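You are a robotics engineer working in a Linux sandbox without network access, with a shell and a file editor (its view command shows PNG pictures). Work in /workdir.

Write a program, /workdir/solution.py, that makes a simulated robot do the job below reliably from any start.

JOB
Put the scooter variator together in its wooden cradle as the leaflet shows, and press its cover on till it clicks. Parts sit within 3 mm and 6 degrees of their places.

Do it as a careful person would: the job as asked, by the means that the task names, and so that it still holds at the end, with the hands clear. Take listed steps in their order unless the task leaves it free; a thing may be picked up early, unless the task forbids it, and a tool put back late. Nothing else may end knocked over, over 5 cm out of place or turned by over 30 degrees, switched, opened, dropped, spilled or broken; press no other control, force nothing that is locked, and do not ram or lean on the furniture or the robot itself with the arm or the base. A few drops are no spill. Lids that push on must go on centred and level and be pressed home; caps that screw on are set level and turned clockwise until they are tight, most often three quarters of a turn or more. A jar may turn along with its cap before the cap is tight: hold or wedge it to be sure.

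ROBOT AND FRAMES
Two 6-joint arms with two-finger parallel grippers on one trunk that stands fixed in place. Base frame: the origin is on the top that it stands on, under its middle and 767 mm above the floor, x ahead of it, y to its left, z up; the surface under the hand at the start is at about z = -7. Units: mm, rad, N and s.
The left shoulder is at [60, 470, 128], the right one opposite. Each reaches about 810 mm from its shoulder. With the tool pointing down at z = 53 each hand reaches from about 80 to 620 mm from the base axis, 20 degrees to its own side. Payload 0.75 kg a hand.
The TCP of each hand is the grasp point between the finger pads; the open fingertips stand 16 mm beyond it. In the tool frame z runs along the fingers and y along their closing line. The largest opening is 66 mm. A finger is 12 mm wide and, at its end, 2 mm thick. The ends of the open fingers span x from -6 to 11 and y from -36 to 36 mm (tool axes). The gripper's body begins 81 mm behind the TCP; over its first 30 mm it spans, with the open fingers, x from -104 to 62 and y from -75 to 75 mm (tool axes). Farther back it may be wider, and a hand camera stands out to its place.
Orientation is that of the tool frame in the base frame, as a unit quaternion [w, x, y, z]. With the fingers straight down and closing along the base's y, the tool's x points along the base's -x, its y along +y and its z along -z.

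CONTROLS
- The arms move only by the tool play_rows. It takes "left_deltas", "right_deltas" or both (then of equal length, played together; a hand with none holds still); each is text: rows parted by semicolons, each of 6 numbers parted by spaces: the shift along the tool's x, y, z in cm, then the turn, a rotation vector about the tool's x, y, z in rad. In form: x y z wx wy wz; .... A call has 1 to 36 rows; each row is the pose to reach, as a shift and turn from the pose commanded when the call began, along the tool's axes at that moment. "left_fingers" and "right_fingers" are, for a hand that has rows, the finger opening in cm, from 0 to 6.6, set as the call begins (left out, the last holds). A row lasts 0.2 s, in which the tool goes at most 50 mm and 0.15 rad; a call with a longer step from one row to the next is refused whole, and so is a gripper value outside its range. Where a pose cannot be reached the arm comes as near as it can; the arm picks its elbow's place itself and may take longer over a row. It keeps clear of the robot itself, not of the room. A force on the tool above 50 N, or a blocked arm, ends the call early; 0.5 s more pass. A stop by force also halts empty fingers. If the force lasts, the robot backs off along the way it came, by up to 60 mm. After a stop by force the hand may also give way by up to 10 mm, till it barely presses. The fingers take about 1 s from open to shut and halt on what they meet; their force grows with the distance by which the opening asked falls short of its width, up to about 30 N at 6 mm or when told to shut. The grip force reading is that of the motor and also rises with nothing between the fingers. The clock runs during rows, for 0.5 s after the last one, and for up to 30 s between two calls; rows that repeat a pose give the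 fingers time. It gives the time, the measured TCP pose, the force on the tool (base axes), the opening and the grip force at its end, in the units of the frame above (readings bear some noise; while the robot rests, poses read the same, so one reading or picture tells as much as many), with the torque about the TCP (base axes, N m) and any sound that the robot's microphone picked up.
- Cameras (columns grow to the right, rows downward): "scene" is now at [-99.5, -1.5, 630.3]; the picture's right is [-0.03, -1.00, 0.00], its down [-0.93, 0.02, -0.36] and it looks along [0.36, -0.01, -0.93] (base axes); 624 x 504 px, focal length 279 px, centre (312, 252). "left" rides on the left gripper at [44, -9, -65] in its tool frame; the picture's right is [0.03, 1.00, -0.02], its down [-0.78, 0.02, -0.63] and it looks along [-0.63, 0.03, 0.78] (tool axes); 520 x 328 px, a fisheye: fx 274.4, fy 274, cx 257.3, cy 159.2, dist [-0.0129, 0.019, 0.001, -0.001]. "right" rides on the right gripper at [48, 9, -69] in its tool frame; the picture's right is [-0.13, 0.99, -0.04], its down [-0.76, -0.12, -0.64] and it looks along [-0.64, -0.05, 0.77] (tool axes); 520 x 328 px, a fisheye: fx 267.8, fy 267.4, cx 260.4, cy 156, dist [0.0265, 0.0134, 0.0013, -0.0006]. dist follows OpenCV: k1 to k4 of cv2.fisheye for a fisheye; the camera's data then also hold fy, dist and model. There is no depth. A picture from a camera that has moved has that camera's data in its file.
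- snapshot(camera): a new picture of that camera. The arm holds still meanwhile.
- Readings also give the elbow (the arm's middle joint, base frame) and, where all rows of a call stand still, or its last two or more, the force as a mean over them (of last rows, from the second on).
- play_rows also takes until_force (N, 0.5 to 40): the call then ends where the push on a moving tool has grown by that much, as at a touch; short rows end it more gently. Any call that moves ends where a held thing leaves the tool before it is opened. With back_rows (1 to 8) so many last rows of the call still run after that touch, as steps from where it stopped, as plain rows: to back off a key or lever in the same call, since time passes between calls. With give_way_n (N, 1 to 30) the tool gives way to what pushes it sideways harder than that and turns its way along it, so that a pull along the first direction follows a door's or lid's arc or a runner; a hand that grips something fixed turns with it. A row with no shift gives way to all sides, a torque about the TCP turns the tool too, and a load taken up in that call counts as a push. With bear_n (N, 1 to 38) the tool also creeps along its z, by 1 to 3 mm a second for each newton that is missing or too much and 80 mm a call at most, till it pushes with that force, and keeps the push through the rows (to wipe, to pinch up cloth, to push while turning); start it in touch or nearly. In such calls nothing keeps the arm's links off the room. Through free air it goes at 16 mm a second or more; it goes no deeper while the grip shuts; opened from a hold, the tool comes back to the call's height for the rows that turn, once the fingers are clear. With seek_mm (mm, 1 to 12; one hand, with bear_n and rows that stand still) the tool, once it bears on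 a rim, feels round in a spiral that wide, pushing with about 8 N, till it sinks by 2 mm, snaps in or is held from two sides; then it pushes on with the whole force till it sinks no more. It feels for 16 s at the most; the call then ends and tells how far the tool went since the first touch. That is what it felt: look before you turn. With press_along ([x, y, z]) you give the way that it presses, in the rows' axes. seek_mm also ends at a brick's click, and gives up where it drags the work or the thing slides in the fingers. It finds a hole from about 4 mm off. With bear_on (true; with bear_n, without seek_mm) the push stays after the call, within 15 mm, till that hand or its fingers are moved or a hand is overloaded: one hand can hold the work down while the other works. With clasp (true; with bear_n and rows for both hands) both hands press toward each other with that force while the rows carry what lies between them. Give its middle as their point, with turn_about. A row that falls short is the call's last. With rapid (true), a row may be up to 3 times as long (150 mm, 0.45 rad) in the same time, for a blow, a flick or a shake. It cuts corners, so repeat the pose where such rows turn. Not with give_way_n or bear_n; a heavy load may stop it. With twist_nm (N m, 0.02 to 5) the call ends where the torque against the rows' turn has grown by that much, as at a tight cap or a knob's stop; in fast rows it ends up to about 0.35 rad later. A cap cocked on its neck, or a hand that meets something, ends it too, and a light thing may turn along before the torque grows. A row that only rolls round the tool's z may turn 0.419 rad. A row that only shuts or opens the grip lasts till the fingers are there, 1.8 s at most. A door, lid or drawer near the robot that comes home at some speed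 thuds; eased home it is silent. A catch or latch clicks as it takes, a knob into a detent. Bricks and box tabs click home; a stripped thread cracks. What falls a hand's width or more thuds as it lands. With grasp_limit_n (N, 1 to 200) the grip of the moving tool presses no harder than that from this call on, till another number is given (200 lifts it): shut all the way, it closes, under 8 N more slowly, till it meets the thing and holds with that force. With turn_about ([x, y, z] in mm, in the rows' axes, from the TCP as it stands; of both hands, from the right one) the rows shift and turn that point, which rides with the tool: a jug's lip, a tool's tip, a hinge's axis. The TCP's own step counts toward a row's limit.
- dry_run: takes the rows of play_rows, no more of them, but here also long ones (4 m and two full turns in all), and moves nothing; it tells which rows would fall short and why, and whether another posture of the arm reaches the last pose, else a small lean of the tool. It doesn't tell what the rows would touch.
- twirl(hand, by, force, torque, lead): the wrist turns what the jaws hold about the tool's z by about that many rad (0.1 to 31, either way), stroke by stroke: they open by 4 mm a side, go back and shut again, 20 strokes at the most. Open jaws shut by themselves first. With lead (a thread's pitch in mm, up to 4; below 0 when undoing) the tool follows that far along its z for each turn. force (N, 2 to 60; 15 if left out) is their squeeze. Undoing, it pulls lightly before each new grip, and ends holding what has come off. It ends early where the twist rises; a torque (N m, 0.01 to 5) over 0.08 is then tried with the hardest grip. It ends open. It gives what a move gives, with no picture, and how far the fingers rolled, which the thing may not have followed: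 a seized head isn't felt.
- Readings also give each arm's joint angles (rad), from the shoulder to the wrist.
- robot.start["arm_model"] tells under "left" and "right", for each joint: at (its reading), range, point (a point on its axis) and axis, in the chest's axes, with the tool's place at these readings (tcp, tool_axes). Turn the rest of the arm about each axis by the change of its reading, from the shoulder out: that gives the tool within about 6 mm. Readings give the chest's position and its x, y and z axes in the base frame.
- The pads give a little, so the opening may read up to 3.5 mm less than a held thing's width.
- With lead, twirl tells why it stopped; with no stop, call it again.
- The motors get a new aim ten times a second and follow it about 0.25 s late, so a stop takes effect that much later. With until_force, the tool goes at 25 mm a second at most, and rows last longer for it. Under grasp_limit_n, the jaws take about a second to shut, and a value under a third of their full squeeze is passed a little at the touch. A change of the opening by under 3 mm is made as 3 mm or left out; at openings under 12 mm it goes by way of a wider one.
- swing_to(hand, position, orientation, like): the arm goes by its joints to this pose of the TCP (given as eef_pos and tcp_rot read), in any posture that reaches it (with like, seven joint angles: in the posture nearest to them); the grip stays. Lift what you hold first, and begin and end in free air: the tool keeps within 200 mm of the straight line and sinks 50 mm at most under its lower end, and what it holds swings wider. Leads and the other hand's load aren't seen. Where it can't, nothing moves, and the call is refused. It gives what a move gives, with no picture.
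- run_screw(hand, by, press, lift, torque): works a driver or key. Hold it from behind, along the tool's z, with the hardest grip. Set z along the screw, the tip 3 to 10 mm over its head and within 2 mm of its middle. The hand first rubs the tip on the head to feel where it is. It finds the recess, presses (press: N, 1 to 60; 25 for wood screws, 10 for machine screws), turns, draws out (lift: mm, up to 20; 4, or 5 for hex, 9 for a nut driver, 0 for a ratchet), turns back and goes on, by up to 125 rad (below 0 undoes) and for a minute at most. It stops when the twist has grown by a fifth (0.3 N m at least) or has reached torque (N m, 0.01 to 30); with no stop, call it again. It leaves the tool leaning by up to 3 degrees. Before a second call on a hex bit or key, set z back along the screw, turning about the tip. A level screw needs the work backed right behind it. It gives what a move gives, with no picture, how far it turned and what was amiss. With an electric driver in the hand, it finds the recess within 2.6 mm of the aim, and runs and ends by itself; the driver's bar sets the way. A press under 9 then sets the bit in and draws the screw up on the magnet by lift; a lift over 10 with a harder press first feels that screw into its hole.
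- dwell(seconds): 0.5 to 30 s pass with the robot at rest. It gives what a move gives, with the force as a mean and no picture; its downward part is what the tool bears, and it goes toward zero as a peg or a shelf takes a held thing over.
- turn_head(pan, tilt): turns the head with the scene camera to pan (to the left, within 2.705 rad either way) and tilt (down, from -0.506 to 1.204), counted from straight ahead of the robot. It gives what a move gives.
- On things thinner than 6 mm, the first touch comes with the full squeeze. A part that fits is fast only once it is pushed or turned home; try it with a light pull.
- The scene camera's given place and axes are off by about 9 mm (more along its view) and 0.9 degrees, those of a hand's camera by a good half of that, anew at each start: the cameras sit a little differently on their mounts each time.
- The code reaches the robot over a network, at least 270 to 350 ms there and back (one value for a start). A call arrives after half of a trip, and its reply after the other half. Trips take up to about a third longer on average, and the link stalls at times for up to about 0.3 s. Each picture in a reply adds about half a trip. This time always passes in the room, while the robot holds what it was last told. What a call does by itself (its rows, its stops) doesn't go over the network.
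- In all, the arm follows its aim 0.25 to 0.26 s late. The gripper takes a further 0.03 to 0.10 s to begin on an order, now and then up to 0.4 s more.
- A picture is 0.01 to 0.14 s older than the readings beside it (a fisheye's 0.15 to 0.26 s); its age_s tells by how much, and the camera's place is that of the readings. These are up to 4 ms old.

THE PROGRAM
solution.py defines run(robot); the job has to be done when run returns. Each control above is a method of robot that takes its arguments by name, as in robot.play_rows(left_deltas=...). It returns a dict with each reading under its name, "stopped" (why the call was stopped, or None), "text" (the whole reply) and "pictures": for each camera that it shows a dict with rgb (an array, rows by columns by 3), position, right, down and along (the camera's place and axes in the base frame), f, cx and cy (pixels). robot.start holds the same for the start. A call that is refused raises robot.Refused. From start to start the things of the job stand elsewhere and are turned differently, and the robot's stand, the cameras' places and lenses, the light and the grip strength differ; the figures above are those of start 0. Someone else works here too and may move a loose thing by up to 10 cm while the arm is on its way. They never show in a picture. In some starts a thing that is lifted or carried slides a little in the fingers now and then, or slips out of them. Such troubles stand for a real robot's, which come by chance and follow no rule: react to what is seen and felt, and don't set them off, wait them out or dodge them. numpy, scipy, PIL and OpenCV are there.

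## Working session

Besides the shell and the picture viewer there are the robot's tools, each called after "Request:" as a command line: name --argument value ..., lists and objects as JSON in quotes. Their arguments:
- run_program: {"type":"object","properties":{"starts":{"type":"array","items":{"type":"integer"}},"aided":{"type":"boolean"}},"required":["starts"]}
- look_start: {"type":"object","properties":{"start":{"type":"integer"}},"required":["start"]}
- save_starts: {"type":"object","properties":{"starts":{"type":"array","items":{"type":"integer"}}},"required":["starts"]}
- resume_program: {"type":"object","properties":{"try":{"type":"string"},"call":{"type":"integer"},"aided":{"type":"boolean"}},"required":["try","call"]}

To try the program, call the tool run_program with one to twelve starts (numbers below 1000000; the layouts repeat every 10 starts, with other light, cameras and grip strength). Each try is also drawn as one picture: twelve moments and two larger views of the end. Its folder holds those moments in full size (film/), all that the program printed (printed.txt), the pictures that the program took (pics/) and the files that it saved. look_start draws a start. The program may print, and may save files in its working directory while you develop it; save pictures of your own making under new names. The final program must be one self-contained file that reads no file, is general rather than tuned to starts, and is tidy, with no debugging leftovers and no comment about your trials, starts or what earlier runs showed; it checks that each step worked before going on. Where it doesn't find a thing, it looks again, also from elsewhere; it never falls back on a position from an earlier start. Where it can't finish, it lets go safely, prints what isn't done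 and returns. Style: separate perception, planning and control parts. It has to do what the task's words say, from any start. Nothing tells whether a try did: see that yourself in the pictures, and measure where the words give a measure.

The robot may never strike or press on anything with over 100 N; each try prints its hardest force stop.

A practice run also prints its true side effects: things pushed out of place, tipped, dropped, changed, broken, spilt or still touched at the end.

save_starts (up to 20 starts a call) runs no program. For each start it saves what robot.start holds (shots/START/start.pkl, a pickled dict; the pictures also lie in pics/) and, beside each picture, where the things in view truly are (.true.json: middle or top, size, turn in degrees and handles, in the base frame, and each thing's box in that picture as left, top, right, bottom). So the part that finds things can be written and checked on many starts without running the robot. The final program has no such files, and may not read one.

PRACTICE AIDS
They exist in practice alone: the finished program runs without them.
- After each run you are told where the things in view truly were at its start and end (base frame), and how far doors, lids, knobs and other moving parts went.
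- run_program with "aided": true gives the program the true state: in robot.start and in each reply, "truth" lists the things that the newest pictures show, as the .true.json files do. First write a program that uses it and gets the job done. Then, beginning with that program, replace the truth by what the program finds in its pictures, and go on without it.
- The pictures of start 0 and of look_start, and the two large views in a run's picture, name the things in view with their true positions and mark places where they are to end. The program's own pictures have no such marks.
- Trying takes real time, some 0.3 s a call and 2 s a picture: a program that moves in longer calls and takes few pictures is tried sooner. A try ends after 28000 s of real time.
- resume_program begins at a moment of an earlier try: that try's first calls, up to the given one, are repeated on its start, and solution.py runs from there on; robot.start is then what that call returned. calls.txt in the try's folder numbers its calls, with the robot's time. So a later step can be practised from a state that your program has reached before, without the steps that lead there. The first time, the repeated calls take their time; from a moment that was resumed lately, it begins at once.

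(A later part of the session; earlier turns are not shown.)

View /tmp/b167.png

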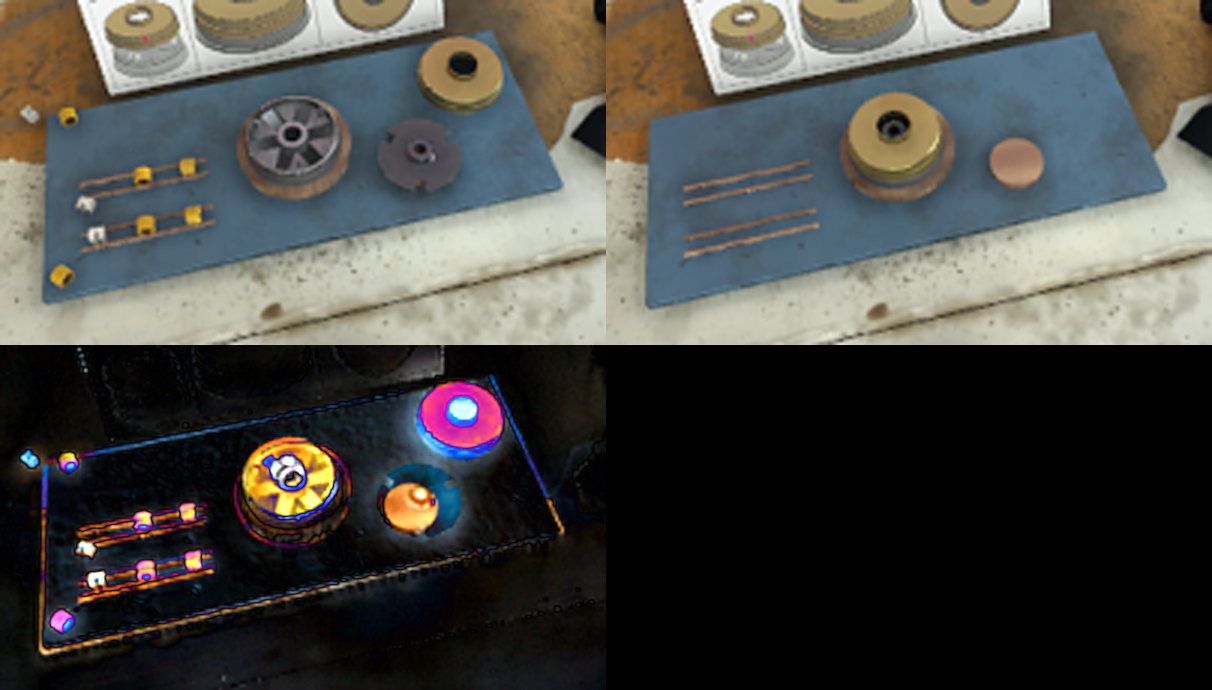

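View /tmp/ends.png

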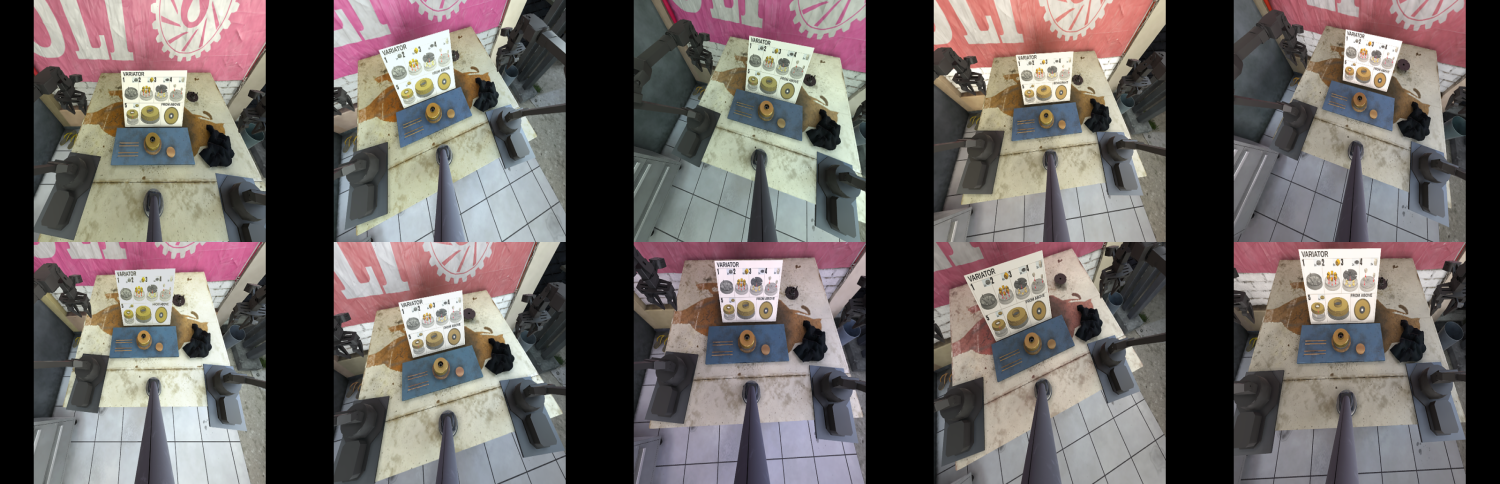

